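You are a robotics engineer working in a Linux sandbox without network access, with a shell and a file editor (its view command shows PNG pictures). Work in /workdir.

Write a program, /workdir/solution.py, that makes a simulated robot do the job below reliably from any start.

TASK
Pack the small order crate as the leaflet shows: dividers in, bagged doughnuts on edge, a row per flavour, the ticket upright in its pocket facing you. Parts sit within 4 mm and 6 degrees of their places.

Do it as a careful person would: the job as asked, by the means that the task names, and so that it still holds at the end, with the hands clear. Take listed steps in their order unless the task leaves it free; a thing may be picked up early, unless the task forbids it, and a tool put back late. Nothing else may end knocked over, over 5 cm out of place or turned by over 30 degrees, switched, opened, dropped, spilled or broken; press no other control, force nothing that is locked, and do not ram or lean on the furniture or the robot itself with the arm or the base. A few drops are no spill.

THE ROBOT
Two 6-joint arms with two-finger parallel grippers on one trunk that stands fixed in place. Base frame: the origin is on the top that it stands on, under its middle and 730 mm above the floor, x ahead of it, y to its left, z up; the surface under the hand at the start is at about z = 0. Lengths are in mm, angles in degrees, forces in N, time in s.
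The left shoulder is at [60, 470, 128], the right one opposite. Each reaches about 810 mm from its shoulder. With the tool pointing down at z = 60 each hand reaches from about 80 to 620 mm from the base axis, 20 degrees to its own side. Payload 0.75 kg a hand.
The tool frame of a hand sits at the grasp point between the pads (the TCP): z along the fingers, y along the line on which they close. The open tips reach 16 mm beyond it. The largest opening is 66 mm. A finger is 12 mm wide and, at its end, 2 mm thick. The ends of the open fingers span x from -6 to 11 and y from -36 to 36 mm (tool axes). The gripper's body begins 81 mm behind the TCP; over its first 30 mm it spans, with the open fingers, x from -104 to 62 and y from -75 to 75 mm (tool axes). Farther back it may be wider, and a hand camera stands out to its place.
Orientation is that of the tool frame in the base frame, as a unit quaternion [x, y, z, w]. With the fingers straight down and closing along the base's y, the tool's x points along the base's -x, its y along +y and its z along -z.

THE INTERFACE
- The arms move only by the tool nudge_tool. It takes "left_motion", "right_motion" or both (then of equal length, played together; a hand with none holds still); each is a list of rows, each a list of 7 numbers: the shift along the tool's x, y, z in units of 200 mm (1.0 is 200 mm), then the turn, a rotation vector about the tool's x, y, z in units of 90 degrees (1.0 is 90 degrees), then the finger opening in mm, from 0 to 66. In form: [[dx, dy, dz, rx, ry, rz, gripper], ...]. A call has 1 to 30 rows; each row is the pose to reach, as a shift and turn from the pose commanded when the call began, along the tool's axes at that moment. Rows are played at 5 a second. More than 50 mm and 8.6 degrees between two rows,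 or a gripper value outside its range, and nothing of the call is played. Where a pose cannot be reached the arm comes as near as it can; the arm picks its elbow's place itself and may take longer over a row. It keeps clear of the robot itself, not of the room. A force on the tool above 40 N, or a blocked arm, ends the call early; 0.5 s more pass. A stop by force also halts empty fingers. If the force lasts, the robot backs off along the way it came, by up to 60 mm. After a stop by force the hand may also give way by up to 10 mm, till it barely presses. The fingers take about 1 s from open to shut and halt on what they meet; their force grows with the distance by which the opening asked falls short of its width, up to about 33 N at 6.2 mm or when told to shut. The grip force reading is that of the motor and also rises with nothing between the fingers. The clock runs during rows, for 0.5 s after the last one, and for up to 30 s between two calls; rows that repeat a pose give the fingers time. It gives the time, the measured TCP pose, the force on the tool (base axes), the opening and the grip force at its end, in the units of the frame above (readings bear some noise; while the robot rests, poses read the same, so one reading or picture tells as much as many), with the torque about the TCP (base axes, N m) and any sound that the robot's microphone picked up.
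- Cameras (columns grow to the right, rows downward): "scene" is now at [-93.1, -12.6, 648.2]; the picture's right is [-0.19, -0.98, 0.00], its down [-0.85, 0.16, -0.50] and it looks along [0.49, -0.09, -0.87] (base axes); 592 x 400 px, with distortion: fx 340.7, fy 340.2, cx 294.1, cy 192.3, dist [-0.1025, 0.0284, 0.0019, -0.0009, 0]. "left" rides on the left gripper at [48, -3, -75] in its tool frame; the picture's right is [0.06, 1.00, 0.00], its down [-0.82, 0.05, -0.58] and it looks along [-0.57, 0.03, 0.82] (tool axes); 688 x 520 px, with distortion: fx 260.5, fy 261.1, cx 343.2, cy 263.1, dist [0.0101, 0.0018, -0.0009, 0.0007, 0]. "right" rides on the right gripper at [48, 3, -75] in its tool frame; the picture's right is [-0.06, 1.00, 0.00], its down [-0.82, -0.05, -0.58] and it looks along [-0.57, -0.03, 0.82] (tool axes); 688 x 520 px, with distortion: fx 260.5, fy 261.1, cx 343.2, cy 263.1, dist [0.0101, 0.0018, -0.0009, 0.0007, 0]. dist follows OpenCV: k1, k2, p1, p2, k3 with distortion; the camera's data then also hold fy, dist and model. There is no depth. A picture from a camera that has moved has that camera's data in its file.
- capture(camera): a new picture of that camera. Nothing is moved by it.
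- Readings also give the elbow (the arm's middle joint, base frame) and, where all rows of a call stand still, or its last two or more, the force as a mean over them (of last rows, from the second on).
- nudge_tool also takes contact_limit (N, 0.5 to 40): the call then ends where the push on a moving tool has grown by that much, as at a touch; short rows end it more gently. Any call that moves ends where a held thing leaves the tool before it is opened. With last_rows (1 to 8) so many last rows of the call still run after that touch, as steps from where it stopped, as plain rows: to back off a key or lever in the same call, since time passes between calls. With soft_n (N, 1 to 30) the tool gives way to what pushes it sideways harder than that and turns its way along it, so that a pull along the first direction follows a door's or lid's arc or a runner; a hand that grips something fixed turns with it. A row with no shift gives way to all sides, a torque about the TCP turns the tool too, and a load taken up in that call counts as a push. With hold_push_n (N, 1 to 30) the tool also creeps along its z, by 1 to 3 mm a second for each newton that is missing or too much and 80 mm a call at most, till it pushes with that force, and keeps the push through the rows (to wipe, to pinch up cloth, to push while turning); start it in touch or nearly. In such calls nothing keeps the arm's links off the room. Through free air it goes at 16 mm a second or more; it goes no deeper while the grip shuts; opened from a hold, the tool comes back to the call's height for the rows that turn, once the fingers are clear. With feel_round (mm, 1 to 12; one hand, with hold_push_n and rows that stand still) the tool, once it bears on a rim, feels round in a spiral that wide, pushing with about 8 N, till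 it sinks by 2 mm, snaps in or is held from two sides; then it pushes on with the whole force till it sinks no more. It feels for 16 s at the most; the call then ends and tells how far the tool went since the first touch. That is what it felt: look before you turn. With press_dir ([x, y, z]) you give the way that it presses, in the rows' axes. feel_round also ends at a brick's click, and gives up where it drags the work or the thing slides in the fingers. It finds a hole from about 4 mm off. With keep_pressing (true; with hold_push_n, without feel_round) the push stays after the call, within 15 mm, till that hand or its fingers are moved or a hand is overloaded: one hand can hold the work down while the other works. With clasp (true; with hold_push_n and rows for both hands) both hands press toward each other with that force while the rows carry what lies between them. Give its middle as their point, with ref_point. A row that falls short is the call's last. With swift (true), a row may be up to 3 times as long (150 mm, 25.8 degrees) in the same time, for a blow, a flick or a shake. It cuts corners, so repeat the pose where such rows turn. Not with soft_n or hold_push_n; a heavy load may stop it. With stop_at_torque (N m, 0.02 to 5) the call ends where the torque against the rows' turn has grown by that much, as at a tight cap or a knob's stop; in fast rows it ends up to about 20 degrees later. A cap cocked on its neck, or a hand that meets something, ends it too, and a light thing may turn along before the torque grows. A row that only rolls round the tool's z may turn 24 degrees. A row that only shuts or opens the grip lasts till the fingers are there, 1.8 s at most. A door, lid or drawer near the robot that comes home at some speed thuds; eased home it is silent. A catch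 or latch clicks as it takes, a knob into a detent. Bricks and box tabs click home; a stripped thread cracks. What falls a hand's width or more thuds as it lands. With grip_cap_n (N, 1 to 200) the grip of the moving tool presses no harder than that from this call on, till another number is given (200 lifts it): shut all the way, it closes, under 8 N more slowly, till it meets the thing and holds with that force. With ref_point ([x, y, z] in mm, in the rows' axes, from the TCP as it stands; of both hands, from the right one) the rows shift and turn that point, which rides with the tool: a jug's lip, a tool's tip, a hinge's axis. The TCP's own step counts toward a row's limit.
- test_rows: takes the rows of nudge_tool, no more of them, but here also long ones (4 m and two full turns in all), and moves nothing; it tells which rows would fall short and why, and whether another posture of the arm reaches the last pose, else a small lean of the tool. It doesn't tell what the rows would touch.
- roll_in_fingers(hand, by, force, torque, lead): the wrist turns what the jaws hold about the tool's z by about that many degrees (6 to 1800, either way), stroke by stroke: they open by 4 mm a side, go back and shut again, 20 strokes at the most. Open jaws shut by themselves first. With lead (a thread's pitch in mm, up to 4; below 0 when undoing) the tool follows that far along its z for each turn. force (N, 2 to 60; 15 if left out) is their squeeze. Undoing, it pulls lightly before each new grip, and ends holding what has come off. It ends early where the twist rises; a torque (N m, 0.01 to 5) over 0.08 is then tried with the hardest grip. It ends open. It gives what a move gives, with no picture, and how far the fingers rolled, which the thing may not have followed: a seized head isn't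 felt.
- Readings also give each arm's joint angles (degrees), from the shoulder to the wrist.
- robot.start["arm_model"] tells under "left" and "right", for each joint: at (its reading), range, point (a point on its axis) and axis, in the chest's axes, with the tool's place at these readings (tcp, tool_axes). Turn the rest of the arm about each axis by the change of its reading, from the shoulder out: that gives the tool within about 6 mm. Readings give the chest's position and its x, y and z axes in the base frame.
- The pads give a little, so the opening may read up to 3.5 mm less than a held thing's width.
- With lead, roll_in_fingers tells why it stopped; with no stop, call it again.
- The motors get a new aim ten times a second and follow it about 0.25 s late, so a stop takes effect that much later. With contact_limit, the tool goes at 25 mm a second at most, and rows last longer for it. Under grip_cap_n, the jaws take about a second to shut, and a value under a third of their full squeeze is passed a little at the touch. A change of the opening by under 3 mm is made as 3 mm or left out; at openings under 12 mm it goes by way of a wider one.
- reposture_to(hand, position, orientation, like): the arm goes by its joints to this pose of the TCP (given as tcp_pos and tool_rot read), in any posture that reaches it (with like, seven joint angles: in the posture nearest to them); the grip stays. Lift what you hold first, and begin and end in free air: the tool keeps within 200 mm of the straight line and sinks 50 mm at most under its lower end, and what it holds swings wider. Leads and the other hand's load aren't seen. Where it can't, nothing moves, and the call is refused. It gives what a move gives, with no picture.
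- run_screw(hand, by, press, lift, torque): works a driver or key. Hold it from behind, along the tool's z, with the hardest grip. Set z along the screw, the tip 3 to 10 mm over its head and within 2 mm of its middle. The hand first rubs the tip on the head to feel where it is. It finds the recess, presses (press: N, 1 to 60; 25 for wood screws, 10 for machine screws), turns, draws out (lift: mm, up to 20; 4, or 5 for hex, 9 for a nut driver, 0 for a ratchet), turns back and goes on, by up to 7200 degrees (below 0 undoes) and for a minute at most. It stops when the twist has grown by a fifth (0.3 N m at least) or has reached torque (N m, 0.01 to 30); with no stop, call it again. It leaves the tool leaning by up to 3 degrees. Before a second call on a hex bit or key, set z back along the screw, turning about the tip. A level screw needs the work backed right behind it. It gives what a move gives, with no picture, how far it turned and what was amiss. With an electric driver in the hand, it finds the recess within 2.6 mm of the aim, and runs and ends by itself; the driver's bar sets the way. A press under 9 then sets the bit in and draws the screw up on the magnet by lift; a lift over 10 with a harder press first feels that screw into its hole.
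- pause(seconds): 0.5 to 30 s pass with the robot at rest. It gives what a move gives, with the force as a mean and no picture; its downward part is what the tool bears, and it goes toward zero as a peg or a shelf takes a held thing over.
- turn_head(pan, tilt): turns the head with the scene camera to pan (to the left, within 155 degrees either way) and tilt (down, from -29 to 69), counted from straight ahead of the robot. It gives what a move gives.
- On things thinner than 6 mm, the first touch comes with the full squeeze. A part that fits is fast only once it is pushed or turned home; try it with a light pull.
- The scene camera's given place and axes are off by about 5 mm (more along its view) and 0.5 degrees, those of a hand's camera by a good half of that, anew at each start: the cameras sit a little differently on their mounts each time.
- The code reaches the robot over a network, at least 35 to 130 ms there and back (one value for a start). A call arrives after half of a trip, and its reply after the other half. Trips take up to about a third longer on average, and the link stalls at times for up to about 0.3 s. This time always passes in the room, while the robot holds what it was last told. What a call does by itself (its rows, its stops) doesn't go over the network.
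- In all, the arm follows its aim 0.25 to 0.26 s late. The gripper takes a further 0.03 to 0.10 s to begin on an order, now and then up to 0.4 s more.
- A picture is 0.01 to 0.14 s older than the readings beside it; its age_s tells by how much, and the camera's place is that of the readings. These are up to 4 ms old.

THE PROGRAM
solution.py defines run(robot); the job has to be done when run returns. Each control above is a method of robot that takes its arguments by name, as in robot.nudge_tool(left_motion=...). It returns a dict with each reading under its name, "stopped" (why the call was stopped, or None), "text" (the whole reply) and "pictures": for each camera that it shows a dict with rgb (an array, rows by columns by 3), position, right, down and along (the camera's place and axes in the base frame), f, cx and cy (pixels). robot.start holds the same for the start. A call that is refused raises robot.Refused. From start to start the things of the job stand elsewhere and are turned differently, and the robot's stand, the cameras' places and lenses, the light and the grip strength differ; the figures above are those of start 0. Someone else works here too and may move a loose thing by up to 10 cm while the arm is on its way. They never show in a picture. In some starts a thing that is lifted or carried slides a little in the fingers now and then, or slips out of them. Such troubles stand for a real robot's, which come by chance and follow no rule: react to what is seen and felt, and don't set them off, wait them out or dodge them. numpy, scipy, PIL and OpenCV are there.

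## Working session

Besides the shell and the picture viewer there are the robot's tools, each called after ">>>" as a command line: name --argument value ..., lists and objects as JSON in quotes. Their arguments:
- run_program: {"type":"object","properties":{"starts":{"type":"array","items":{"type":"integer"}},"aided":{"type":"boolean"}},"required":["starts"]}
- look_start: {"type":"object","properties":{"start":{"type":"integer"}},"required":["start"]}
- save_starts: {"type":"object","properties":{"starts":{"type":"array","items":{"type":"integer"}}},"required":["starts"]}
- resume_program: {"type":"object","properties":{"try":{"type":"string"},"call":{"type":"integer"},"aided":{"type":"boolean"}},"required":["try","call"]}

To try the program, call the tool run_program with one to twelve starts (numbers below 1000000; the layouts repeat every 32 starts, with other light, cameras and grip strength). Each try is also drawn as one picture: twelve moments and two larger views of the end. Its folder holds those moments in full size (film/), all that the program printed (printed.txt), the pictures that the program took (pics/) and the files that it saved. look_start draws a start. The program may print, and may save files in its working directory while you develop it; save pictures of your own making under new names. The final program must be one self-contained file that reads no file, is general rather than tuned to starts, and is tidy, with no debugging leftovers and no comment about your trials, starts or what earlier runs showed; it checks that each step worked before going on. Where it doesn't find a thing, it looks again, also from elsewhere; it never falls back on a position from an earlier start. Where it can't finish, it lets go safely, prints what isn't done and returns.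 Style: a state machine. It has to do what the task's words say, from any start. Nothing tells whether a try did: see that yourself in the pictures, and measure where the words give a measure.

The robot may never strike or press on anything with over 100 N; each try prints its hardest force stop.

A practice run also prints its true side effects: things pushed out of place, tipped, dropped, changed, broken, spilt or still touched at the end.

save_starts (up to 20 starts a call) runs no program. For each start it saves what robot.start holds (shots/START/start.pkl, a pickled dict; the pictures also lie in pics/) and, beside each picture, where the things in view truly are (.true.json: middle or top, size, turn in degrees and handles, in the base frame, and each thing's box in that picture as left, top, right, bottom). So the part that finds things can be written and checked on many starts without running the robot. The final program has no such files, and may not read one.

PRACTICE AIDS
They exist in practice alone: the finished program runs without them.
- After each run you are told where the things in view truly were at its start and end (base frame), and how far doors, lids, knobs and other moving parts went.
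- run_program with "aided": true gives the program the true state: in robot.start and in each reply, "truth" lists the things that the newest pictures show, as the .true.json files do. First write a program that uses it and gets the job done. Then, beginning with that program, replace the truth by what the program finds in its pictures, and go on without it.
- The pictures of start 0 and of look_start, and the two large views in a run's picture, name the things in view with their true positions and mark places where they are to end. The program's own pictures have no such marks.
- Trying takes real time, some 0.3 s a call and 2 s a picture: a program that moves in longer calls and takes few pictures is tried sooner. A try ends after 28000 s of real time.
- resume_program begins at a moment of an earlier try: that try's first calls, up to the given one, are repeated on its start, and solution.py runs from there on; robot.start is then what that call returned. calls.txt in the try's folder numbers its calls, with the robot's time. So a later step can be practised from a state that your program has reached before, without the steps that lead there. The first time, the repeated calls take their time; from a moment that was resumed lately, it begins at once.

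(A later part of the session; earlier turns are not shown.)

```bash
cd /workdir && cat parts/p6*.py
```

```text
# ---------------------------------------------------------------------------- the room

TALLEST, LOW = 280, 10


def cells_of(points):
    return np.clip(np.round((points[..., :2] - GRID[0, 0, :2]) / CELL).astype(int), 0, np.array(GRID.shape[:2]) - 1)


def footprint(body, pose):
    return filled(GRID.shape[:2], cells_of(apply(pose, body))[:, ::-1])


def column(x, y, radius, height):
    """A body and its pose."""
    ring = radius * np.array([(np.cos(angle), np.sin(angle), 0) for angle in np.arange(0, 360, 30) * RAD])
    return np.r_[ring, ring + Z * height], shift(x, y)


ROBOT_FEET = [column(0, 0, 58, 15), column(0, 0, 30, 700),
              *(column(x, y, *size) for x, y, _ in SHOULDERS.values() for size in ((115, 25), (80, 175)))]


def clutter_of(views, bodies):
    """How high anything but these bodies can stand on each cell, going by its outline in the views.

    Only cells that were seen bare get 0. Wide things are taken to lean back, as leaflets do, and
    walls to stand just beyond the table, except behind the robot.
    """
    heights = np.full(GRID.shape[:2], TALLEST)
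    for view in views:
        known = view["table"] > 0.5
        if view.camera == "scene":
            known |= grown(grown(view["robot"], -9), 9) > 0
            for corners in (apply(inv(view.pose) @ pose, body) for body, pose in bodies + ROBOT_FEET):
                if corners[:, 2].min() > 30:
                    known |= grown(filled(known.shape, view.pixels(corners)), 5) > 0
        view.maps["known"] = grown(known, -2).astype(np.float32)
        for height in range(0, TALLEST, LOW):
            unsure = heights > height
            clear = view.sample("known" if height else "table", view.project(GRID[unsure] + Z * height)) > 0.5
            heights[unsure] = np.where(clear, height, heights[unsure])
    rows, columns = np.nonzero(grown(grown(heights == 0, -3), 3))
    table, room = np.zeros((2, *heights.shape), bool)
    table[rows.min() + 3:rows.max() - 2, columns.min() + 3:columns.max() - 2] = True
    room[:rows.max() + 5, max(columns.min() - 4, 0):columns.max() + 5] = True
    taken = grown(grown((heights > LOW) & table, -1), 1) > 0
    rank = np.arange(len(heights))[:, None]
    depth = (rank - np.maximum.accumulate(rank * ~taken, 0)) * CELL
    limit = np.where(grown(grown(taken, -10), 14), 30 + 1.5 * depth, 130) * taken
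    bridged = cv2.morphologyEx(np.minimum(heights, np.maximum(limit, LOW)).astype(np.float32), cv2.MORPH_CLOSE, np.ones((1, 55)))
    return np.where(room, bridged * grown(grown(heights > 0, -1), 1), 1000)


class Room:
    """Tells how far balls, given as rows of x, y, z and radius, are from everything that stands about."""

    def __init__(self, clutter, bodies):
        heights = clutter.copy()
        for body, pose in bodies + ROBOT_FEET:
            heights = np.maximum(heights, footprint(body, pose) * apply(pose, body)[:, 2].max())
        self.heights = np.ceil(heights / LOW) * LOW
        self.levels = np.unique(self.heights)
        self.distances = np.stack([signed_distance(self.heights >= level) for level in self.levels], -1)
        bare = GRID[self.heights == 0][:, :2]
        self.table = bare.min(0), bare.max(0)

    def inland(self, points):
        """How far points are from the table's edge."""
        return np.minimum(points[..., :2] - self.table[0], self.table[1] - points[..., :2]).min(-1)

    def clearance(self, balls):
        aside, above = self.distances[tuple(cells_of(balls).T)], balls[:, 2:3] - self.levels
        distances = np.where((aside > 0) & (above > 0), np.hypot(aside, above), np.maximum(aside, above))
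        return (distances.min(1) - balls[:, 3]).min()


def signed_distance(mask):
    outside, inside = (cv2.distanceTransform(part.astype(np.uint8), cv2.DIST_L2, 5) for part in (~mask, mask))
    return np.clip(np.where(mask, 0.5 - inside, outside - 0.5), -400, 400) * CELL


def finger_balls(opening):
    return np.array([(PINCH[0], side * (opening / 2 + radius), z, radius) for side in (-1, 1) for z, radius in ((13, 2), (0, 4.5), (-15, 8), (-30, 11))])


GRIPPER_BALLS = np.array([*((x, y, -98, 19) for x in (-13, 16) for y in (-56, -20, 20, 56)),
                          (-85, 0, -102, 22), (-50, 0, -115, 22), (45, 0, -92, 18),
                          *((0, side * y, z, radius) for side in (-1, 1) for y, z, radius in ((48, -68, 16), (40, -42, 11))),
                          (0, 0, -145, 36), (0, 0, -200, 38)], float)


def balls_of(side, joints, load):
    """The arm as balls; `load` holds more of them, in the tool's axes."""
    shoulder, elbow, wrist, tool = links(side, joints)
    corner = apply(shoulder, Z * UPPER_ARM[2])
    limbs = [(shoulder[:3, 3] + corner) / 2, corner, *np.linspace(elbow[:3, 3], wrist[:3, 3], 6)[:-1]]
    hand = np.r_[GRIPPER_BALLS, load]
    return np.r_[np.c_[limbs, np.full(len(limbs), 32)], np.c_[apply(tool, hand[:, :3]), hand[:, 3]]]


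# ---------------------------------------------------------------------------- the job's parts and their places

PINCH = np.array([5.0, 0, 13])      # where the pads press, in the tool's axes
TIPS = np.array([7.6, 0, 16.5])     # between the ends of the fingers
SCOOP_ROLL = 20
SAME, HALF_TURN = np.eye(4), turn(2, 180)
CARRYING_HEIGHT = 103.0             # of a carried part's foot
POCKET_FAR = -90                    # the crate's yaw when its pocket is on the far side
NO_LOAD = np.zeros((0, 4))

# A hold is a pose of the tool in a part's axes; a `square` one is exact enough for packing. `state` is the state that
# takes it, `held` the tool's pose once it has, and `rest` the way in which the part then stands when it is put down.
Hold = namedtuple("Hold", "tool square cost state held rest")
Kind = namedtuple("Kind", "name body pieces loose_look packed_look held_shape holds turns width opening force")


class Place:
    """Where a part belongs, in the crate's axes, the height at which it enters, and how far aside it shows best."""

    def __init__(self, name, kind, pose, mouth, aside=SAME):
        self.name, self.kind, self.pose, self.mouth, self.aside = name, kind, pose, mouth, aside


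def holds_at(pinch, leans, tilts=(0,), turns=(SAME, HALF_TURN), spins=(SAME,)):
    holds = []
    for side, spin, tilt, lean in product(turns, spins, tilts, leans):
        tool = side @ shift(*pinch) @ spin @ turn(0, tilt) @ turn(1, -lean) @ DOWN @ frame(-PINCH)
        holds.append(Hold(tool, tilt == 0, (lean / 35) ** 2 * (1 if lean > 0 else 2) + (tilt / 15) ** 2, "grasp", tool, SAME))
    return holds


def fallen_holds():
    """Holds on a doughnut that lies anyhow; each quarter turn that it still lacks when put down adds to the cost.

    The fingers cannot span one that lies flat. It is scooped, best across its narrow edges: one
    fingertip starts over its far half, the other low in front of it.
    """
    face = turn(0, -90) @ shift(z=DOUGHNUT[-1, 1])
    scoop = face @ shift(0, 16, 7) @ turn(0, SCOOP_ROLL) @ shift(y=-33) @ DOWN
    holds = []
    for angle in (0, 90, -90, 180):
        ways = holds_at((0, 0, 14), range(-45, 46, 15), (0, -12, 12))
        ways += [Hold(side @ scoop @ spin @ frame(-TIPS), False, 3 + 6 * (abs(angle) == 90), "scoop", side @ DOWN @ spin @ shift(x=-TIPS[0]), SAME)
                 for side, spin in product((SAME, HALF_TURN), repeat=2)]
        rest = turn(1, angle)
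        holds += [Hold(rest.T @ way.tool, False, way.cost + abs(angle) / 15, way.state, rest.T @ way.held, rest) for way in ways]
    for side, spin, lean in product((SAME, HALF_TURN), range(0, 360, 45), (0, 20, 35, 48)):
        tool = side @ face @ shift(z=7) @ turn(2, spin) @ turn(1, -lean) @ DOWN @ frame(-TIPS)
        holds.append(Hold(tool, False, 3 + lean / 25, "drag", tool, SAME))
    return holds


def scooped(part, hold, width):
    """The tool's pose in a scooped doughnut, which is the more askew the wider the fingers stay."""
    askew = np.interp(width, (41, 55, 58, 64), (0, 35, 35, 47)) * np.sign((part.pose @ hold.tool)[2, 1])
    return hold.held @ turn(0, askew) @ shift(z=12 * (abs(askew) < 8))


DOUGHNUT_HOLDS = holds_at((0, 0, 18), (0, 10, 20, 30, -12, -24), (0, -10, 10, -20, 20))
FALLEN_HOLDS = fallen_holds()
CRATE_HOLDS = [*holds_at((0, -95, 45), (0, 15, -15), turns=(SAME,), spins=(SAME, HALF_TURN)),
               *(hold._replace(cost=hold.cost + 3) for hold in holds_at((123.5, 0, 45), (0, 15, -15), spins=(turn(2, 90), turn(2, -90))))]
KINDS = {kind.name: kind for kind in (
    Kind("crate", box(125, 100, 0, 73), CRATE_PIECES, None, None, None, CRATE_HOLDS, (SAME,), 3, 22, 200),
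    Kind("divider", DIVIDER, [DIVIDER], LOOKS["divider"], LOOKS["divider"], held_card_shape(DIVIDER, "blue"),
         holds_at((-47, 0, 24), (0, 10, 20, 30)), (SAME, HALF_TURN), 4, 22, 200),
    Kind("ticket", TICKET, [TICKET], LOOKS["ticket in block"], LOOKS["ticket"], held_card_shape(TICKET, "paper"),
         holds_at((-8, 0, 19), range(0, 60, 5)), (SAME,), 2, 22, 200),
    *(Kind(name, DOUGHNUT, DOUGHNUT_PIECES, LOOKS[name], LOOKS[name], LOOKS[name].shape,
           DOUGHNUT_HOLDS, (SAME, HALF_TURN), 41, 56, 4) for name in FLAVOURS))}

# The leaflet's steps in order, each with its places in the crate's axes.
STEPS = [[Place(f"the {name} divider", KINDS["divider"], standing(x, 0, 41.3, 90), 69, shift(x=x / 2))
          for name, x in (("left", -SLOT_X), ("right", SLOT_X))],
         *([Place(f"the {name} {flavour} doughnut", KINDS[flavour], standing(x, y, 39.3, 0), 79)
            for name, y in (("near", -57), ("middle", 0), ("far", 57))] for flavour, x in zip(FLAVOURS, (-83, 0, 83))),
         [Place("the ticket", KINDS["ticket"], standing(0, 98.6, 79, 0), 73, shift(y=16))]]
PLACES = [place for step in STEPS for place in step]


class Part:
    """A loose thing on the table."""

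    def __init__(self, kind, pose):
        self.kind, self.pose = kind, pose

    @property
    def fallen(self):
        return self.pose[2, 2] < 0.999

    @property
    def foot(self):
        return min(apply(self.pose, piece)[:, 2].min() for piece in self.kind.pieces)


def load_of(kind, tool):
    """A part as balls in the tool's axes, where `tool` is the tool's pose in the part's."""
    low, high = kind.body.min(0), kind.body.max(0)
    radius = (high[2] - low[2]) / 2
    spans = [np.linspace(-half, half, int(half / radius) + 1 + (half > 0)) for half in np.maximum(high[:2] - 0.9 * radius, 0)]
    centres = apply(inv(tool), list(product(*spans, [low[2] + radius])))
    return np.c_[centres, np.full(len(centres), radius)]


def off_seat(kind, miss, slack):
    """Whether a part that misses its place by so much must be seated anew; a card is in its slots or well beside them."""
    if kind.name in FLAVOURS:
        return norm(miss[:2]) > slack or abs(miss[5]) > 5
    return abs(miss[1]) + abs(miss[5]) * RAD * kind.body[-1, 0] > 6


def rise_of(kind, pose):
    """How far a part must go up to be carried over the others."""
    return max(CARRYING_HEIGHT - pose[2, 3] - kind.body[:, 2].min() + 30 * (kind.name == "crate"), 45)


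# ---------------------------------------------------------------------------- planning

# `goal` is where the part is put; without a `place`, that is a stop on the table.
Plan = namedtuple("Plan", "cost side part hold goal place")
NO_PLAN = Plan(np.inf, None, None, None, None, None)
RELAY_COST, HOPELESS = 3.0, 40.0


def cheapest(plans):
    return min(plans, key=lambda plan: plan.cost, default=NO_PLAN)


class Planner:
    """Weighs the ways to move a part by how near they come to things and to the joints' ends.

    `failures` lists the arm, the tool's pose and the added cost of each hold that has failed.
    """

    def __init__(self, calibration, room, failures):
        self.calibration, self.room, self.failures = calibration, room, failures

    def strain(self, side, joints, load=NO_LOAD):
        slack = np.minimum(joints - JOINT_LOW, JOINT_HIGH - joints)
        if slack.min() < 0:
            return np.inf
        clearance = self.room.clearance(balls_of(side, joints + self.calibration.part(side, Calibration.ZEROS), load))
        return 2 * (ramp(slack, 14, 0) ** 2).sum() + (max(15 - clearance, 0) / 7) ** 2

    def strain_at(self, side, tool, load=NO_LOAD):
        return self.strain(side, self.calibration.joints(side, tool), load)

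    def above(self, side, tool, rise, load=NO_LOAD):
        """The cost and the pose of the tool that much higher, tipped along the arm if that is easier."""
        high, best = shift(z=rise) @ tool, (np.inf, None)
        across = unit(np.cross(high[:3, 3] - SHOULDERS[side], Z))
        for tip in (0, 10, -10, 20, -20, 30):
            if best[0] > (tip / 20) ** 2:
                tipped = high @ moved(np.r_[0, 0, 0, tip * across @ high[:3, :3]])
                best = min(best, ((tip / 20) ** 2 + self.strain_at(side, tipped, load), tipped), key=lambda pair: pair[0])
        return best

    def on_table(self, side, kind, pose, grip):
        """The cost of taking a part up, or putting it down, outside the crate."""
        tool = pose @ grip
        cost = self.strain_at(side, tool)
        if cost > HOPELESS or not within_limits(self.calibration.joints(side, shift(z=50) @ tool)):
            return np.inf
        return cost + self.above(side, tool, rise_of(kind, pose), load_of(kind, grip))[0]

    def in_crate(self, side, kind, pose, hold):
        tool = pose @ hold.tool
        cost = self.strain_at(side, shift(z=rise_of(kind, pose)) @ tool, load_of(kind, hold.tool))
        return cost if cost > HOPELESS else cost + self.strain_at(side, tool)

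    def taking(self, side, part, hold):
        """A plan with no goal yet."""
        tool = part.pose @ hold.tool
        cost = hold.cost + sum(added for other, failed, added in self.failures
                               if other == side and (abs(tool - failed) < (0.14, 0.14, 0.14, 15)).all())
        if part.fallen:
            fingers = finger_balls({"grasp": 46, "scoop": 66, "drag": 20}[hold.state])
            fingers[:, :3] = np.maximum(apply(tool, fingers[:, :3]), (-np.inf, -np.inf, part.foot + 16))
            steepness = tilt_of(-tool[:3, 2])
            cost += (steepness / 40) ** 2 + (max(3 - self.room.clearance(fingers), 0) / 2) ** 2 if steepness < 55 else np.inf
        if hold.state == "scoop" and cost < HOPELESS:
            ahead = part.pose[:3, 3] + 38 * unit(tool[:3, 2] * (1, 1, 0)) + 25 * Z
            cost += 3 * ramp(self.room.clearance(np.r_[ahead, 28][None]), 0, -25)
        return Plan(cost + self.on_table(side, part.kind, part.pose, hold.tool) if cost < HOPELESS else np.inf, side, part, hold, None, None)

    def takings(self, part, holds):
        plans = (self.taking(side, part, hold) for side, hold in product(SIDES, holds))
        return [plan for plan in plans if plan.cost < HOPELESS]

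    def square_takings(self, part):
        return self.takings(part, [hold for hold in part.kind.holds if hold.square])

    def packing(self, takings, place, crate):
        """The best of these takings carried on into a place."""
        goals = [crate @ place.pose @ side for side in place.kind.turns]
        return cheapest(plan._replace(cost=plan.cost + self.in_crate(plan.side, place.kind, goal, plan.hold), goal=goal, place=place)
                        for plan in takings for goal in goals)

    def setting_down(self, plan, pose):
        return cheapest(plan._replace(cost=plan.cost + self.on_table(plan.side, plan.part.kind, goal, plan.hold.held), goal=goal)
                        for goal in (pose @ side @ plan.hold.rest for side in plan.part.kind.turns))

    def onward(self, side, stop, place, crate):
        """The best next move of an arm with a doughnut at a stop."""
        if stop.fallen:
            return cheapest(self.taking(side, stop, hold) for hold in FALLEN_HOLDS if hold.state == "grasp")
        return self.packing([way for way in self.square_takings(stop) if way.side == side], place, crate)

    def relay(self, takings, place, crate):
        """The best of these takings carried on to where an arm can take the part to its place."""
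        firsts = [plan for side in SIDES for plan in sorted((plan for plan in takings if plan.side == side), key=lambda plan: plan.cost)[:2]]
        space = signed_distance(self.room.heights > 0)[::6, ::6].ravel()
        spots, plans = GRID[::6, ::6].reshape(-1, 3), []
        for first, second in product(firsts, SIDES):
            stretch = sum(((norm((spots - SHOULDERS[side])[:, :2], axis=1) - 380) / 150) ** 4 for side in (first.side, second))
            carried = norm(spots - first.part.pose[:3, 3], axis=1) / (1000 if first.hold.state == "grasp" else 200)
            risk = ramp(space, 90, 50) + 2 * ramp(self.room.inland(spots), 140, 50) + carried
            rank = np.where(space > 50, stretch + 3 * risk, np.inf)
            for k, yaw in product(np.argsort(rank)[:4], (0, 45, 90, 135)):
                plan = self.setting_down(first, standing(*spots[k, :2], 36, yaw)) if rank[k] < np.inf else NO_PLAN
                if plan.cost + risk[k] < cheapest(plans).cost:
                    plans.append(plan._replace(cost=plan.cost + risk[k] + self.onward(second, Part(place.kind, plan.goal), place, crate).cost))
        return cheapest(plans)

    def next_move(self, parts, places, crate):
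        """The easiest move of the best pairing of parts and places."""
        takings = [self.square_takings(part) for part in parts]
        plans = [[self.packing(ways, place, crate) for place in places] for ways in takings]
        costs = np.array([[min(plan.cost, HOPELESS, 2 * RELAY_COST + cheapest(ways).cost) for plan in row]
                          for ways, row in zip(takings, plans)])
        i, j = min(zip(*linear_sum_assignment(costs)), key=lambda pair: plans[pair[0]][pair[1]].cost)
        if plans[i][j].cost > RELAY_COST and places[j].kind.name in FLAVOURS:
            relay = self.relay(self.takings(parts[i], DOUGHNUT_HOLDS), places[j], crate)
            if relay.cost + RELAY_COST < plans[i][j].cost:
                return relay
        return plans[i][j]

    def dragging(self, part, takings):
        """The best way to slide a flat doughnut to where it can be scooped, or else into easier reach."""
        first = cheapest(takings)
        space = signed_distance(self.room.heights > part.foot + LOW + 2)
        rim = apply(part.pose, [(33 * x, 0, 33 * z) for x, z in product((-1, -0.5, 0, 0.5, 1), repeat=2)])
        least = min(space[tuple(cells_of(rim).T)].min() - 2, 4)
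        scoops, plans = [hold for hold in FALLEN_HOLDS if hold.state == "scoop"], []
        for angle in range(0, 360 * (first.cost < HOPELESS), 30):
            for length in range(20, 150, 20):
                step = turn(2, angle) @ shift(x=length) @ turn(2, -angle)
                goal = step @ part.pose
                off_table = self.room.inland(goal[:3, 3]) < min(60, self.room.inland(part.pose[:3, 3]))
                if off_table or space[tuple(cells_of(apply(step, rim)).T)].min() < least:
                    break
                stretch = abs(gap(goal, frame(SHOULDERS[first.side])) - 380)
                onward = min(cheapest(self.takings(Part(part.kind, goal), scoops)).cost, 18 + stretch / 25)
                cost = first.cost + length / 60 + self.strain_at(first.side, goal @ first.hold.tool) + onward
                plans.append(first._replace(cost=cost, goal=goal))
        return cheapest(plans)

    def righting(self, part, place, crate):
        """The best next move toward standing a fallen doughnut up."""
        takings = self.takings(part, FALLEN_HOLDS)
        lifts = [plan for plan in takings if plan.hold.state != "drag"]
        drag = self.dragging(part, [plan for plan in takings if plan.hold.state == "drag"])
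        return drag if drag.cost < cheapest(lifts).cost else self.relay(lifts, place, crate)

    def turning(self, crate, tickets):
        """The best way to put the crate on a bare spot with its pocket on the far side."""
        hidden = footprint(crate.kind.body, crate.pose) | footprint(crate.kind.body, shift(x=35) @ crate.pose)
        bare = self.room.heights <= LOW * grown(hidden, 3)
        spots = {}
        for yaw in (POCKET_FAR, POCKET_FAR - 7, POCKET_FAR + 7):
            outline_cells = footprint(crate.kind.body, standing(*GRID[30, 30], yaw))[:61, :61].astype(np.uint8)
            space = cv2.erode(signed_distance(~bare), outline_cells)[::2, ::2]
            rank = 7 * ramp(space, 25, 0) ** 2 + (norm(GRID[::2, ::2] - (250, -40, 0), axis=-1) / 150) ** 2 + abs(yaw - POCKET_FAR) / 10
            spots.update({(*spot, yaw): cost for spot, cost in zip(GRID[::2, ::2][rank < 7], rank[rank < 7])})
        takings, plans = self.square_takings(crate), []
        ticket_ways = [way for ticket in tickets for way in self.square_takings(ticket)]
        for spot in sorted(spots, key=spots.get)[:45:3]:
            pose = standing(*spot)
            plan = cheapest(self.setting_down(way, pose) for way in takings)
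            onward = min(self.packing(ticket_ways, PLACES[-1], pose).cost, 10)
            plans.append(plan._replace(cost=plan.cost + onward + spots[spot]))
        return cheapest(plans)

    def route(self, side, start, end, load=NO_LOAD):
        """The postures through which to go from one to another."""
        def detours(joints):
            lifted = self.calibration.joints(side, shift(z=60) @ self.calibration.tool(side, joints))
            tucked = [np.array([joints[0], *middle, joints[5]]) for middle in ((-10, 90, 0, 100), (12, 68, 0, 100))]
            return [[], [lifted]] + [[posture] for posture in tucked] + [[lifted, tucked[0]]]

        def cost(postures):
            stages = [np.linspace(a, b, int(abs(b - a).max() / 5) + 2)[1:] for a, b in zip([start] + postures, postures)]
            return sum(0.02 + self.strain(side, joints, load) for joints in np.concatenate(stages)[:-1])

        best = (cost([end]), [end])
        for first, last in product(detours(start), detours(end)):
            if best[0] > 1 + 0.004 * abs(end - start).max():
                best = min(best, (cost(first + last[::-1] + [end]), first + last[::-1] + [end]), key=lambda pair: pair[0])
        return best[1]
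```

```bash
cd /workdir && cat parts/p7*.py
```

```text
# ---------------------------------------------------------------------------- moving an arm

class Trouble(Exception):
    """A step did not go as it should."""


class Stopped(Trouble):
    """A move ended early."""


class Arm:
    """Moves one arm through joint angles, with commands that lead by what the soft joints lag."""
    ROW = np.array([200.0, 200, 200, 90, 90, 90])

    def __init__(self, robot, side, calibration):
        self.robot, self.side, self.calibration = robot, side, calibration
        self.reply, self.command, self.guessing = robot.start, None, False
        self.opening = float(np.clip(self.width, 0, 66))
        self.goal = self.joints
        self.heading = np.zeros(6, int)
        self.farthest = self.goal
        self.trim = np.zeros((3, 6))

    @property
    def joints(self):
        return joints_at(self.side, reading_of(self.reply, self.side))

    @property
    def tool(self):
        return self.calibration.tool(self.side, self.joints)

    @property
    def width(self):
        return self.reply[f"{self.side}_grip_width"]

    def lag(self, joints, heading):
        """How far the joints come to rest from their command, by the way in which they last moved."""
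        shoulder, *others = links(self.side, joints)
        radii = [(link[:2, 3] - shoulder[:2, 3]) @ (shoulder[1, 1], -shoulder[0, 1]) for link in others]
        lever = np.dot(radii, (0.5, 0.6, 0.4)) / 500
        up = np.array([-0.17, -0.8 + 0.95 * lever, -0.05, -0.22, -0.2, -0.27]) + self.trim[1]
        down = np.array([0.22, 0.65 + 1.6 * lever, 0.85, 0.22, 0.35, 0.27]) + self.trim[-1]
        return (up + down) / 2 + heading * (up - down) / 2

    def take_command(self):
        """Makes the commanded pose known, which it is not at first or after a stop; close to the robot it is guessed."""
        self.goal = self.farthest = self.joints
        self.heading[:] = 0
        self.command = tool_at(self.side, self.goal - self.lag(self.goal, 0))
        try:
            self.reply = self.robot.reposture_to(hand=self.side, position=self.command[:3, 3].tolist(),
                                                 orientation=Rotation.from_matrix(self.command[:3, :3]).as_quat().tolist(),
                                                 like=list(self.reply[f"{self.side}_joint angles"]))
            self.guessing = False
        except self.robot.Refused:
            self.command, self.guessing = tool_at(self.side, self.goal), True

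    def rows(self, poses):
        return [[*(between(self.command, pose) / self.ROW).tolist(), self.opening] for pose in poses]

    def send(self, poses, **options):
        """Plays commanded poses, in as many rows and calls as they need."""
        steps = []
        for start, end in zip([self.command] + poses, poses):
            change = between(start, end)
            count = int(max(norm(change[:3]) / 48, norm(change[3:]) / 8.3)) + 1
            steps += [start @ moved(change * (k + 1) / count) for k in range(count)]
        for first in range(0, len(steps), 30):
            batch = steps[first:first + 30]
            rows, self.command = self.rows(batch), None
            self.play(rows, **options)
            self.command = batch[-1]

    def play(self, rows, **options):
        self.reply = self.robot.nudge_tool(**{f"{self.side}_motion": rows}, **options)
        reasons = [f"{key}: {value}" for key, value in self.reply.items() if value and (key == "stopped" or "reach" in key or "short" in key)]
        if reasons:
            raise Stopped(f"the {self.side} arm was stopped ({'; '.join(reasons)})")

    def lead(self, path):
        """The commanded poses for these joint angles, and how far each joint runs one way at their end."""
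        if self.command is None:
            self.take_command()
        poses, runs = [], np.zeros(6)
        for joints in np.clip(path, JOINT_LOW, JOINT_HIGH):
            onward = (joints - self.farthest) * self.heading > 0
            turning = ~onward & (abs(joints - self.farthest) > 0.06)
            self.heading = np.where(turning, np.sign(joints - self.farthest), self.heading).astype(int)
            self.farthest = np.where(onward | turning, joints, self.farthest)
            runs = np.where(turning, 0, runs) + abs(joints - self.goal)
            self.goal = joints
            poses.append(tool_at(self.side, joints - self.lag(joints, self.heading * (runs > 0.06))))
        return poses, runs

    def follow(self, path, free=True, **options):
        """Goes through these joint angles; in `free` air the miss at the end corrects the lag."""
        poses, runs = self.lead(path)
        self.send(poses, **options)
        if free:
            self.trim[self.heading, np.arange(6)] += 0.3 * np.clip(self.joints - self.goal, -0.5, 0.5) * (runs > 0.5)

    def travel(self, postures, pace=1.0):
        """Goes through postures with a soft start and end."""
        if self.command is None or self.guessing:
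            self.take_command()
        postures = np.array([self.goal, *postures])
        lengths = np.r_[0, np.cumsum([np.linalg.norm((b - a) / [3.5, 4, 5, 8, 6, 7]) + 1e-6 for a, b in zip(postures, postures[1:])])]
        count = int(lengths[-1] / pace) + 5
        speeds = np.minimum(1, np.minimum(np.arange(1, count + 1) / 3, (np.arange(count, 0, -1) / 4) ** 2))
        marks = np.cumsum(speeds) / speeds.sum() * lengths[-1]
        self.follow(np.array([np.interp(marks, lengths, angles) for angles in postures.T]).T)

    def glide(self, tool, pace=6.0, **options):
        """Goes in a straight line, `pace` mm to the row."""
        if self.command is None:
            self.take_command()
        start = self.calibration.tool(self.side, self.goal)
        change = between(start, tool)
        count = int(max(norm(change[:3]), 4 * norm(change[3:])) / pace) + 1
        shares = np.r_[np.arange(1, count), count - 0.35, count] / count
        self.follow([self.calibration.joints(self.side, start @ moved(change * share)) for share in shares], **options)

    def settle(self, tool, rise=14.0):
        """Comes down onto a pose with every joint moving as it will in going on down."""
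        goal = self.calibration.joints(self.side, tool)
        down = goal - self.calibration.joints(self.side, shift(z=rise) @ tool)
        way = np.where(down < -0.05, -1, 1) * np.maximum(abs(down), 0.7)
        self.travel([goal - way], 0.5)
        self.follow([goal - way * share for share in (0.75, 0.5, 0.25, 0.08, 0)])

    def lower(self, tool, slack):
        """Goes down to a pose, pressing lightly if need be; tells whether it came within `slack` of it."""
        for press in (1, 5, 9):
            with suppress(Stopped):
                self.glide(shift(z=-press) @ tool, 4, free=False, contact_limit=12)
            if self.tool[2, 3] - tool[2, 3] < slack:
                return True
        return False

    def stroke(self, way, push, narrowing=0):
        """Presses down on what is under the fingers and goes this way along the table; half way, the fingers narrow."""
        start = self.calibration.tool(self.side, self.goal)
        shares = np.r_[np.zeros(6), np.linspace(0, 0.5, 9), np.linspace(0.5, 1, 9), np.ones(6)]
        poses = self.lead([self.calibration.joints(self.side, frame(way * share) @ start) for share in shares])[0]
        rows = self.rows(poses[:15])
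        self.opening -= narrowing
        rows, down, self.command = rows + self.rows(poses[15:]), -self.command[2, :3], None
        with suppress(Stopped):
            self.play(rows, hold_push_n=push, press_dir=down.tolist(), grip_cap_n=6)

    def allows(self, tools):
        """Whether the robot itself would go through these poses."""
        commands = [tool_at(self.side, joints - self.lag(joints, 0)) for joints in (self.calibration.joints(self.side, tool) for tool in tools)]
        reply = self.robot.test_rows(**{f"{self.side}_motion": self.rows(commands)})
        return not any("short" in key for key in reply)

    def rest(self):
        """Stops pushing on whatever the hand touches."""
        if self.command is None:
            self.take_command()
        self.goal = self.farthest = self.joints
        self.heading[:] = 0
        self.follow([self.goal], free=False)

    def grip(self, opening, force=200):
        if self.command is None:
            self.take_command()
        self.opening = float(opening)
        self.send([self.command] * 2, grip_cap_n=force)
        return self.width
```

```bash
cd /workdir && sed -n 1,330p parts/p8*.py
```

```text
# ---------------------------------------------------------------------------- the job

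HOME = np.array([0.0, -20, 95, 0, 75, 0])
TUCKED = np.array([-10.0, 90, 0, 100])
HEAD_TURNS = (((0, 60), (42, 58), (-42, 58)), ((15, 50), (70, 62), (-70, 62), (-15, 68)))
DITHER = ((0, 0), (0, 1.2), (0, -1.2), (1.2, 0), (-1.2, 0), (0, 2.4), (0, -2.4))
PATIENCE = 10       # troubles in a row before the job is given up
FAINT = 0.12        # a held part that shows less well is not where it is thought to be
MOST_PLANS = 100
MOST_SEATINGS = 3   # of one place


class Job:
    """The states of the job. Each is a method that returns the name of the next."""

    def __init__(self, robot):
        self.robot = robot
        self.balances = {camera: Balance() for camera in ("scene", *SIDES)}
        first = {side: View(side, robot.start["pictures"][side], self.balances[side]) for side in SIDES}
        self.calibration = Calibration({side: inv(reading_of(robot.start, side)) @ first[side].stated for side in SIDES})
        self.arms = {side: Arm(robot, side, self.calibration) for side in SIDES}
        self.views, self.clutter, self.calibrated = [], None, False
        self.crate = Part(KINDS["crate"], None)
        self.parts, self.trays, self.holders = [], [], {}
        self.suspects, self.lost_at = [], None
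        self.packed, self.askew, self.seatings, self.failures = [], set(), Counter(), []
        self.plan, self.grip, self.held_shape, self.seat = NO_PLAN, None, None, None
        self.plans = self.troubles = self.misses = 0

    # ------------------------------------------------------------------ what is known

    @property
    def arm(self):
        return self.arms[self.plan.side]

    @property
    def load(self):
        return NO_LOAD if self.grip is None else load_of(self.plan.part.kind, self.grip)

    def things(self, without=None):
        """The kind and the pose of the crate and of each part, loose or packed."""
        loose = [(part.kind, part.pose) for part in [self.crate] + self.parts if part is not without and part.pose is not None]
        return loose + [(place.kind, self.crate.pose @ place.pose) for place in self.packed]

    def doughnuts(self):
        return [pose for kind, pose in self.things() if kind.name in FLAVOURS]

    def bodies(self, without=None):
        pieces = [(piece, pose) for kind, pose in self.things(without) for piece in kind.pieces]
        return pieces + [(TRAY, tray) for tray in self.trays] + list(self.holders.values())

    def planner(self, without=None):
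        if without is None and self.grip is not None:
            without = self.plan.part
        return Planner(self.calibration, Room(self.clutter, self.bodies(without)), self.failures)

    def open_places(self):
        """The empty places of the first step of the leaflet that has any."""
        steps = ([place for place in step if place not in self.packed] for step in STEPS)
        return next((places for places in steps if places), [])

    def wanted(self, name):
        return sum(place.kind.name == name for place in PLACES if place not in self.packed)

    def missing(self):
        """The flavours of which fewer doughnuts are known than are wanted."""
        return [name for name in FLAVOURS if sum(part.kind.name == name for part in self.parts) < self.wanted(name)]

    def holding(self):
        kind = self.plan.part.kind
        return kind.width / 2 - 0.7 < self.arm.width < kind.width + (6 if self.plan.hold.square else 25)

    def may_retry(self):
        """Whether to try the place again with the same grip; each miss pushes a doughnut up in the fingers."""
        return self.misses < (3 if self.plan.part.kind.name in FLAVOURS else len(DITHER))

    def distrust_hold(self, cost):
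        self.failures.append((self.plan.side, self.plan.part.pose @ self.plan.hold.tool, cost))

    def lose_track(self, pose):
        """Forgets the doughnut of the plan, which is to be sought about this pose."""
        self.parts.remove(self.plan.part)
        self.lost_at = pose[:3, 3]
        self.suspects = [self.lost_at]

    # ------------------------------------------------------------------ seeing

    def look(self, camera):
        view = View(camera, self.robot.capture(camera=camera)["pictures"][camera], self.balances[camera])
        if self.grip is not None and camera == self.plan.side and self.plan.part.kind.name in FLAVOURS:
            bag = view.pixels(apply(inv(self.grip @ self.calibration.mount(camera)), 1.15 * BUN))
            view.maps["hand"] = np.maximum(view["robot"], filled(view.rgb.shape[:2], bag))
        return self.calibration.correct(view)

    def see_fingers(self, view, opening):
        """Learns from the fingers how the camera sits on the hand."""
        expected = self.calibration.expect(lambda: inv(self.calibration.mount(view.camera)), spread(0.1, 0.1, 0.1, 0.02, 0.02, 0.02))
        found = fit(view, finger_shape(opening), *expected[:2])
        note(self, "fingers", view, found)
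        if found.share > 0.4:
            self.calibration.learn(expected, found)

    def see_crate(self, view, least, rounds=3):
        """Learns from the crate; gives its pose as this view has it, or None if it does not show."""
        def model():
            return inv(self.calibration.camera(view)) @ self.calibration.crate()

        lever = carry(inv(model()))
        expected = self.calibration.expect(model, lever @ Calibration.UNMODELLED @ lever.T)
        dividers = [place.pose for place in STEPS[0] if place in self.packed and place is not self.plan.place]
        found = fit(view, divided(crate_shape, dividers), *expected[:2], divided(crate_outline, dividers), rounds)
        note(self, "crate", view, found, expected[0])
        if found.share < least:
            return None
        self.calibration.learn(expected, found)
        self.crate.pose = self.calibration.crate()
        return self.calibration.correct(view).pose @ found.pose

    def follow_crate(self, view, least=0.38):
        """The pose of the crate, which may have been nudged, in a view of a hand."""
        for sigma, sigma_yaw, rounds, share in ((1.5, 0.6, 3, 0.55), (8, 4, 9, least)):
            self.calibration.loosen_crate(sigma, sigma_yaw)
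            crate = self.see_crate(view, share, rounds)
            if crate is not None:
                return crate
        raise Trouble("the crate is not where it was")

    def follow_part(self, part, sigma, sigma_yaw):
        """Corrects, with the working hand's camera, the pose of a loose part."""
        view = self.look(self.plan.side)
        if part is self.crate:
            self.follow_crate(view, 0.33)
            return
        found = recognise(view, part.kind.loose_look, part.pose, on_table(sigma, sigma_yaw, along=4 if part.kind.name == "divider" else 1), 3)
        note(self, "part", view, found, part.pose)
        if found.score < (0.15 if part.fallen else 0.22):
            raise Trouble(f"the {part.kind.name} is not where it was")
        part.pose = found.pose

    def follow_grip(self, view, play=(4, 6, 7)):
        """Corrects how the part sits in the fingers, given its `play` along, down and round; tells how well it shows."""
        kind, mount = self.plan.part.kind, self.calibration.mount(view.camera)
        if not self.holding():
            raise Trouble(f"the {kind.name} has left the fingers")
        guess, pinch = inv(self.grip @ mount), self.grip @ frame(PINCH)

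        def fitted(swung, along, down, swing):
            doubt = carry(pinch) @ spread(along, 0.2, down, 0.3, swing, 0.3) @ carry(pinch).T
            return fit(view, self.held_shape, guess @ pinch @ turn(1, swung) @ inv(pinch), doubt, rounds=3)

        still = fitted(0, 0.7, 0.7, 0.4)
        slid = max((fitted(swung, *play) for swung in ((0,) if still.share > 0.2 else (0, -20, 20))), key=lambda f: f.score)
        moved_by = norm(apply(inv(guess) @ slid.pose, kind.body) - kind.body, axis=1).mean()
        found = slid if slid.score > still.score + 5 and moved_by > 1.7 + kind.width / 40 else still
        note(self, "held", view, found, guess, still, slid)
        if found.share > 0.2:
            self.grip = inv(mount @ found.pose)
        return found.share

    def has_entered(self, depth):
        """Whether both ends of the held part are so far inside their place; one may have caught on the rim and swung."""
        place, kind = self.plan.place, self.plan.part.kind
        shows = self.follow_grip(self.look(self.plan.side)) > FAINT
        feet = apply(place.pose @ inv(self.seat) @ self.arm.tool @ inv(self.grip), kind.body[kind.body[:, 2] < 0])
        note(self, "feet", None, feet[::2, 2] - place.mouth)
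        return shows and feet[:, 2].max() < place.mouth - depth

    def verify(self, views, places, slack):
        """Counts a part as loose again if it does not sit in its place, going by the view that shows it best."""
        crates = [self.follow_crate(view) for view in views]
        for place in places:
            seats = [crate @ place.pose for crate in crates]
            fits = [recognise(view, place.kind.packed_look, seat, on_table(3, 4), 3) for view, seat in zip(views, seats)]
            best = np.argmax([found.score for found in fits])
            miss = between(seats[best], fits[best].pose)
            note(self, "check", views[best], fits[best], seats[best], place)
            if fits[best].score < 0.08:
                self.packed.remove(place)
                self.lost_at = seats[best][:3, 3]
                raise Trouble(f"{place.name} is not in its place")
            if not off_seat(place.kind, miss, slack):
                self.askew.discard(place)
            elif self.seatings[place] < MOST_SEATINGS:
                self.packed.remove(place)
                self.parts.append(Part(place.kind, fits[best].pose))
            else:
                self.askew.add(place)

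    def look_around(self, thoroughly):
        """Takes new views of the table: with the head, and if need be with the hands too."""
        self.views = []
        for pan, tilt in HEAD_TURNS[0] + HEAD_TURNS[1] * thoroughly:
            self.robot.turn_head(pan=pan, tilt=tilt)
            self.views.append(self.look("scene"))
        if self.clutter is None:
            self.clutter = clutter_of(self.views, [])
        for side, waist, roll in product(SIDES * thoroughly, (0, 45, 90), (0, 160)):
            joints = np.r_[waist * -np.sign(SHOULDERS[side][1]), TUCKED, roll]
            if self.grip is None and self.planner().strain(side, joints) < 3:
                self.go(side, joints)
                self.views.append(self.look(side))

    def spot_crate(self):
        """Finds the crate anew in the views."""
        before = self.crate.pose
        for view in self.views:
            pose = find_crate(view)
            if pose is not None:
                flipped = before is not None and abs(wrap(yaw_of(pose) - yaw_of(before))) > 90
                self.calibration.set_crate(pose @ turn(2, 180 * flipped), 12, 1.5)
                if self.see_crate(view, 0.25) is not None:
                    return
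        raise Trouble("the crate is not in sight")

    def spot(self, count, apart, avoid, finder, *arguments):
        """The poses, `apart` from each other and from those to `avoid`, of what a finder finds in the views.

        The head's views come first; those of the hands only make up the count.
        """
        poses = []
        for from_head in (True, False):
            if from_head or len(poses) < count:
                fits = [found for view in self.views if (view.camera == "scene") == from_head for found in finder(view, *arguments)]
                poses += [found.pose for found in distinct(fits, apart) if all(gap(found.pose, other) > apart for other in poses + avoid)]
        return poses

    def spot_doughnuts(self, before, packed):
        """Finds the doughnuts that stand where they stood `before`; one that seems new is only suspected."""
        self.suspects = []
        for flavour in FLAVOURS:
            for pose in self.spot(self.wanted(flavour), 35, packed, find_doughnuts, flavour):
                same = [old for old in before if old.kind.name == flavour and gap(old.pose, pose) < 18]
                if same or not before or flavour == "blueberry":
                    raised = any(covers(TRAY, tray, pose) for tray in self.trays)
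                    self.parts += same[:1] or [Part(KINDS[flavour], upright(pose, 36 + TRAY[0, 2] * raised))]
                else:
                    self.suspects.append(pose[:3, 3])
        self.parts += [old for old in before if old.fallen and old not in self.parts]
        for view in self.views:
            if view.camera == "scene":
                mark_strays(view, self.doughnuts())
                self.suspects += [spot for spot in blobs(view, "stray", 35, 400, 9000) if self.clutter[tuple(cells_of(spot))] < 140]
        if self.lost_at is not None:
            self.suspects.sort(key=lambda spot: norm((spot - self.lost_at)[:2]))
            self.suspects.insert(sum(norm((spot - self.lost_at)[:2]) < 170 for spot in self.suspects), self.lost_at)
        self.suspects = [found.pose[:3, 3] for found in distinct([Fit(frame(spot), None, -k, 0) for k, spot in enumerate(self.suspects)], 45)][:5]

    def map_table(self):
        """Finds the loose things in the views, and how high the rest may be."""
        self.views = [self.calibration.correct(view) for view in self.views]
        before, self.parts = self.parts, []
        packed = [self.crate.pose @ place.pose for place in self.packed]
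        self.trays = self.spot(0, 160, [], find_trays, self.crate.pose)
        self.spot_doughnuts(before, packed)
        count = self.wanted("divider")
        for pose in self.spot(1, 100, [self.crate.pose], find_dividers, count)[:1] if count else []:
            self.parts += [Part(KINDS["divider"], pose @ shift(y=offset)) for offset in divider_offsets(count)]
            if count == 2:
                self.holders["divider"] = DIVIDER_HOLDER, pose
        others = packed + [part.pose for part in self.parts] + [pose for name, (_, pose) in self.holders.items() if name != "ticket"]
        for pose in self.spot(1, 42, others, find_tickets)[:1] if self.wanted("ticket") else []:
            self.parts.append(Part(KINDS["ticket"], pose @ turn(2, 180 * (yaw_of(pose) > 0))))
            self.holders["ticket"] = TICKET_BLOCK, pose
        self.clutter = np.minimum(clutter_of(self.views, self.bodies()), self.clutter if before else np.inf)
        note(self, "map", None, None)

    # ------------------------------------------------------------------ moving

    def go(self, side, joints):
        """Moves an arm through the open, once the other is out of its way."""
        for arm, end in [(other, HOME) for other in self.arms.values() if other.side != side] + [(self.arms[side], joints)]:
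            if abs(arm.goal - end).max() > 0.5:
                arm.travel(self.planner().route(arm.side, arm.goal, end, self.load if arm.side == self.plan.side else NO_LOAD))

    def go_to(self, side, tool):
        self.go(side, self.calibration.joints(side, tool))

    def above(self, tool, rise):
        high = self.planner().above(self.plan.side, tool, rise, self.load)[1]
        if high is None:
            raise Trouble("the place is out of reach")
        return high

    def withdraw(self, rise, way=Z):
        """Goes straight out from between things, then on to the height for carrying."""
        start = frame(35 * way) @ self.calibration.tool(self.plan.side, self.arm.goal)
        self.arm.glide(start, 5, free=False)
        high = self.planner().above(self.plan.side, start, rise - 35 * way[2], self.load)[1]
        self.arm.glide(shift(z=rise - 35 * way[2]) @ start if high is None else high, 12)

    def view_of(self, side, middle, distance, tilt, lean, roll):
        """Takes a view of a point with a hand that is, as far as it can be, tilted across its arm and leant along it."""
        way, planner = middle - SHOULDERS[side], self.planner()
        base = frame(middle) @ turn(2, np.arctan2(way[1], way[0]) / RAD)
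        poses = [(((leant - lean) / 30) ** 2 + 3 * (1 - share), base @ turn(0, tilt * share) @ turn(1, -leant) @ DOWN @ turn(2, roll) @ shift(25, 0, -distance))
                 for leant in range(-20, 65, 5) for share in (1, 0.5, 0)]
        self.go_to(side, min(poses, key=lambda pair: pair[0] + planner.strain_at(side, pair[1]))[1])
        return self.look(side)

    def view_crate(self, side, tilt=0, roll=0):
        return self.view_of(side, apply(self.crate.pose, 40 * Z), 190, tilt, 0, roll)

    def nearest_first(self):
        return sorted(SIDES, key=lambda side: gap(frame(SHOULDERS[side]), self.crate.pose))

    # ------------------------------------------------------------------ the states

    def start(self):
        for arm in self.arms.values():
            arm.travel([np.r_[arm.goal[0], TUCKED, arm.goal[5]], HOME])
        return "survey"

    def survey(self):
        if self.clutter is not None:
            self.go(SIDES[0], HOME)
        self.look_around(thoroughly=self.troubles > 2)
        self.spot_crate()
        if not self.calibrated:
            self.clutter = clutter_of(self.views, self.bodies())
            return "calibrate"
        if self.grip is None:
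            self.map_table()
        return "choose"

    def calibrate(self):
        """Each hand looks at its fingers and, from three sides, at the crate."""
        pocket = 0
        for side in self.nearest_first():
            sightings = 0
            for tilt, roll, opening in ((0, 0, 66), (14, 50, 41), (-14, -50, 54), (10, -25, 66), (-10, 25, 48)):
```

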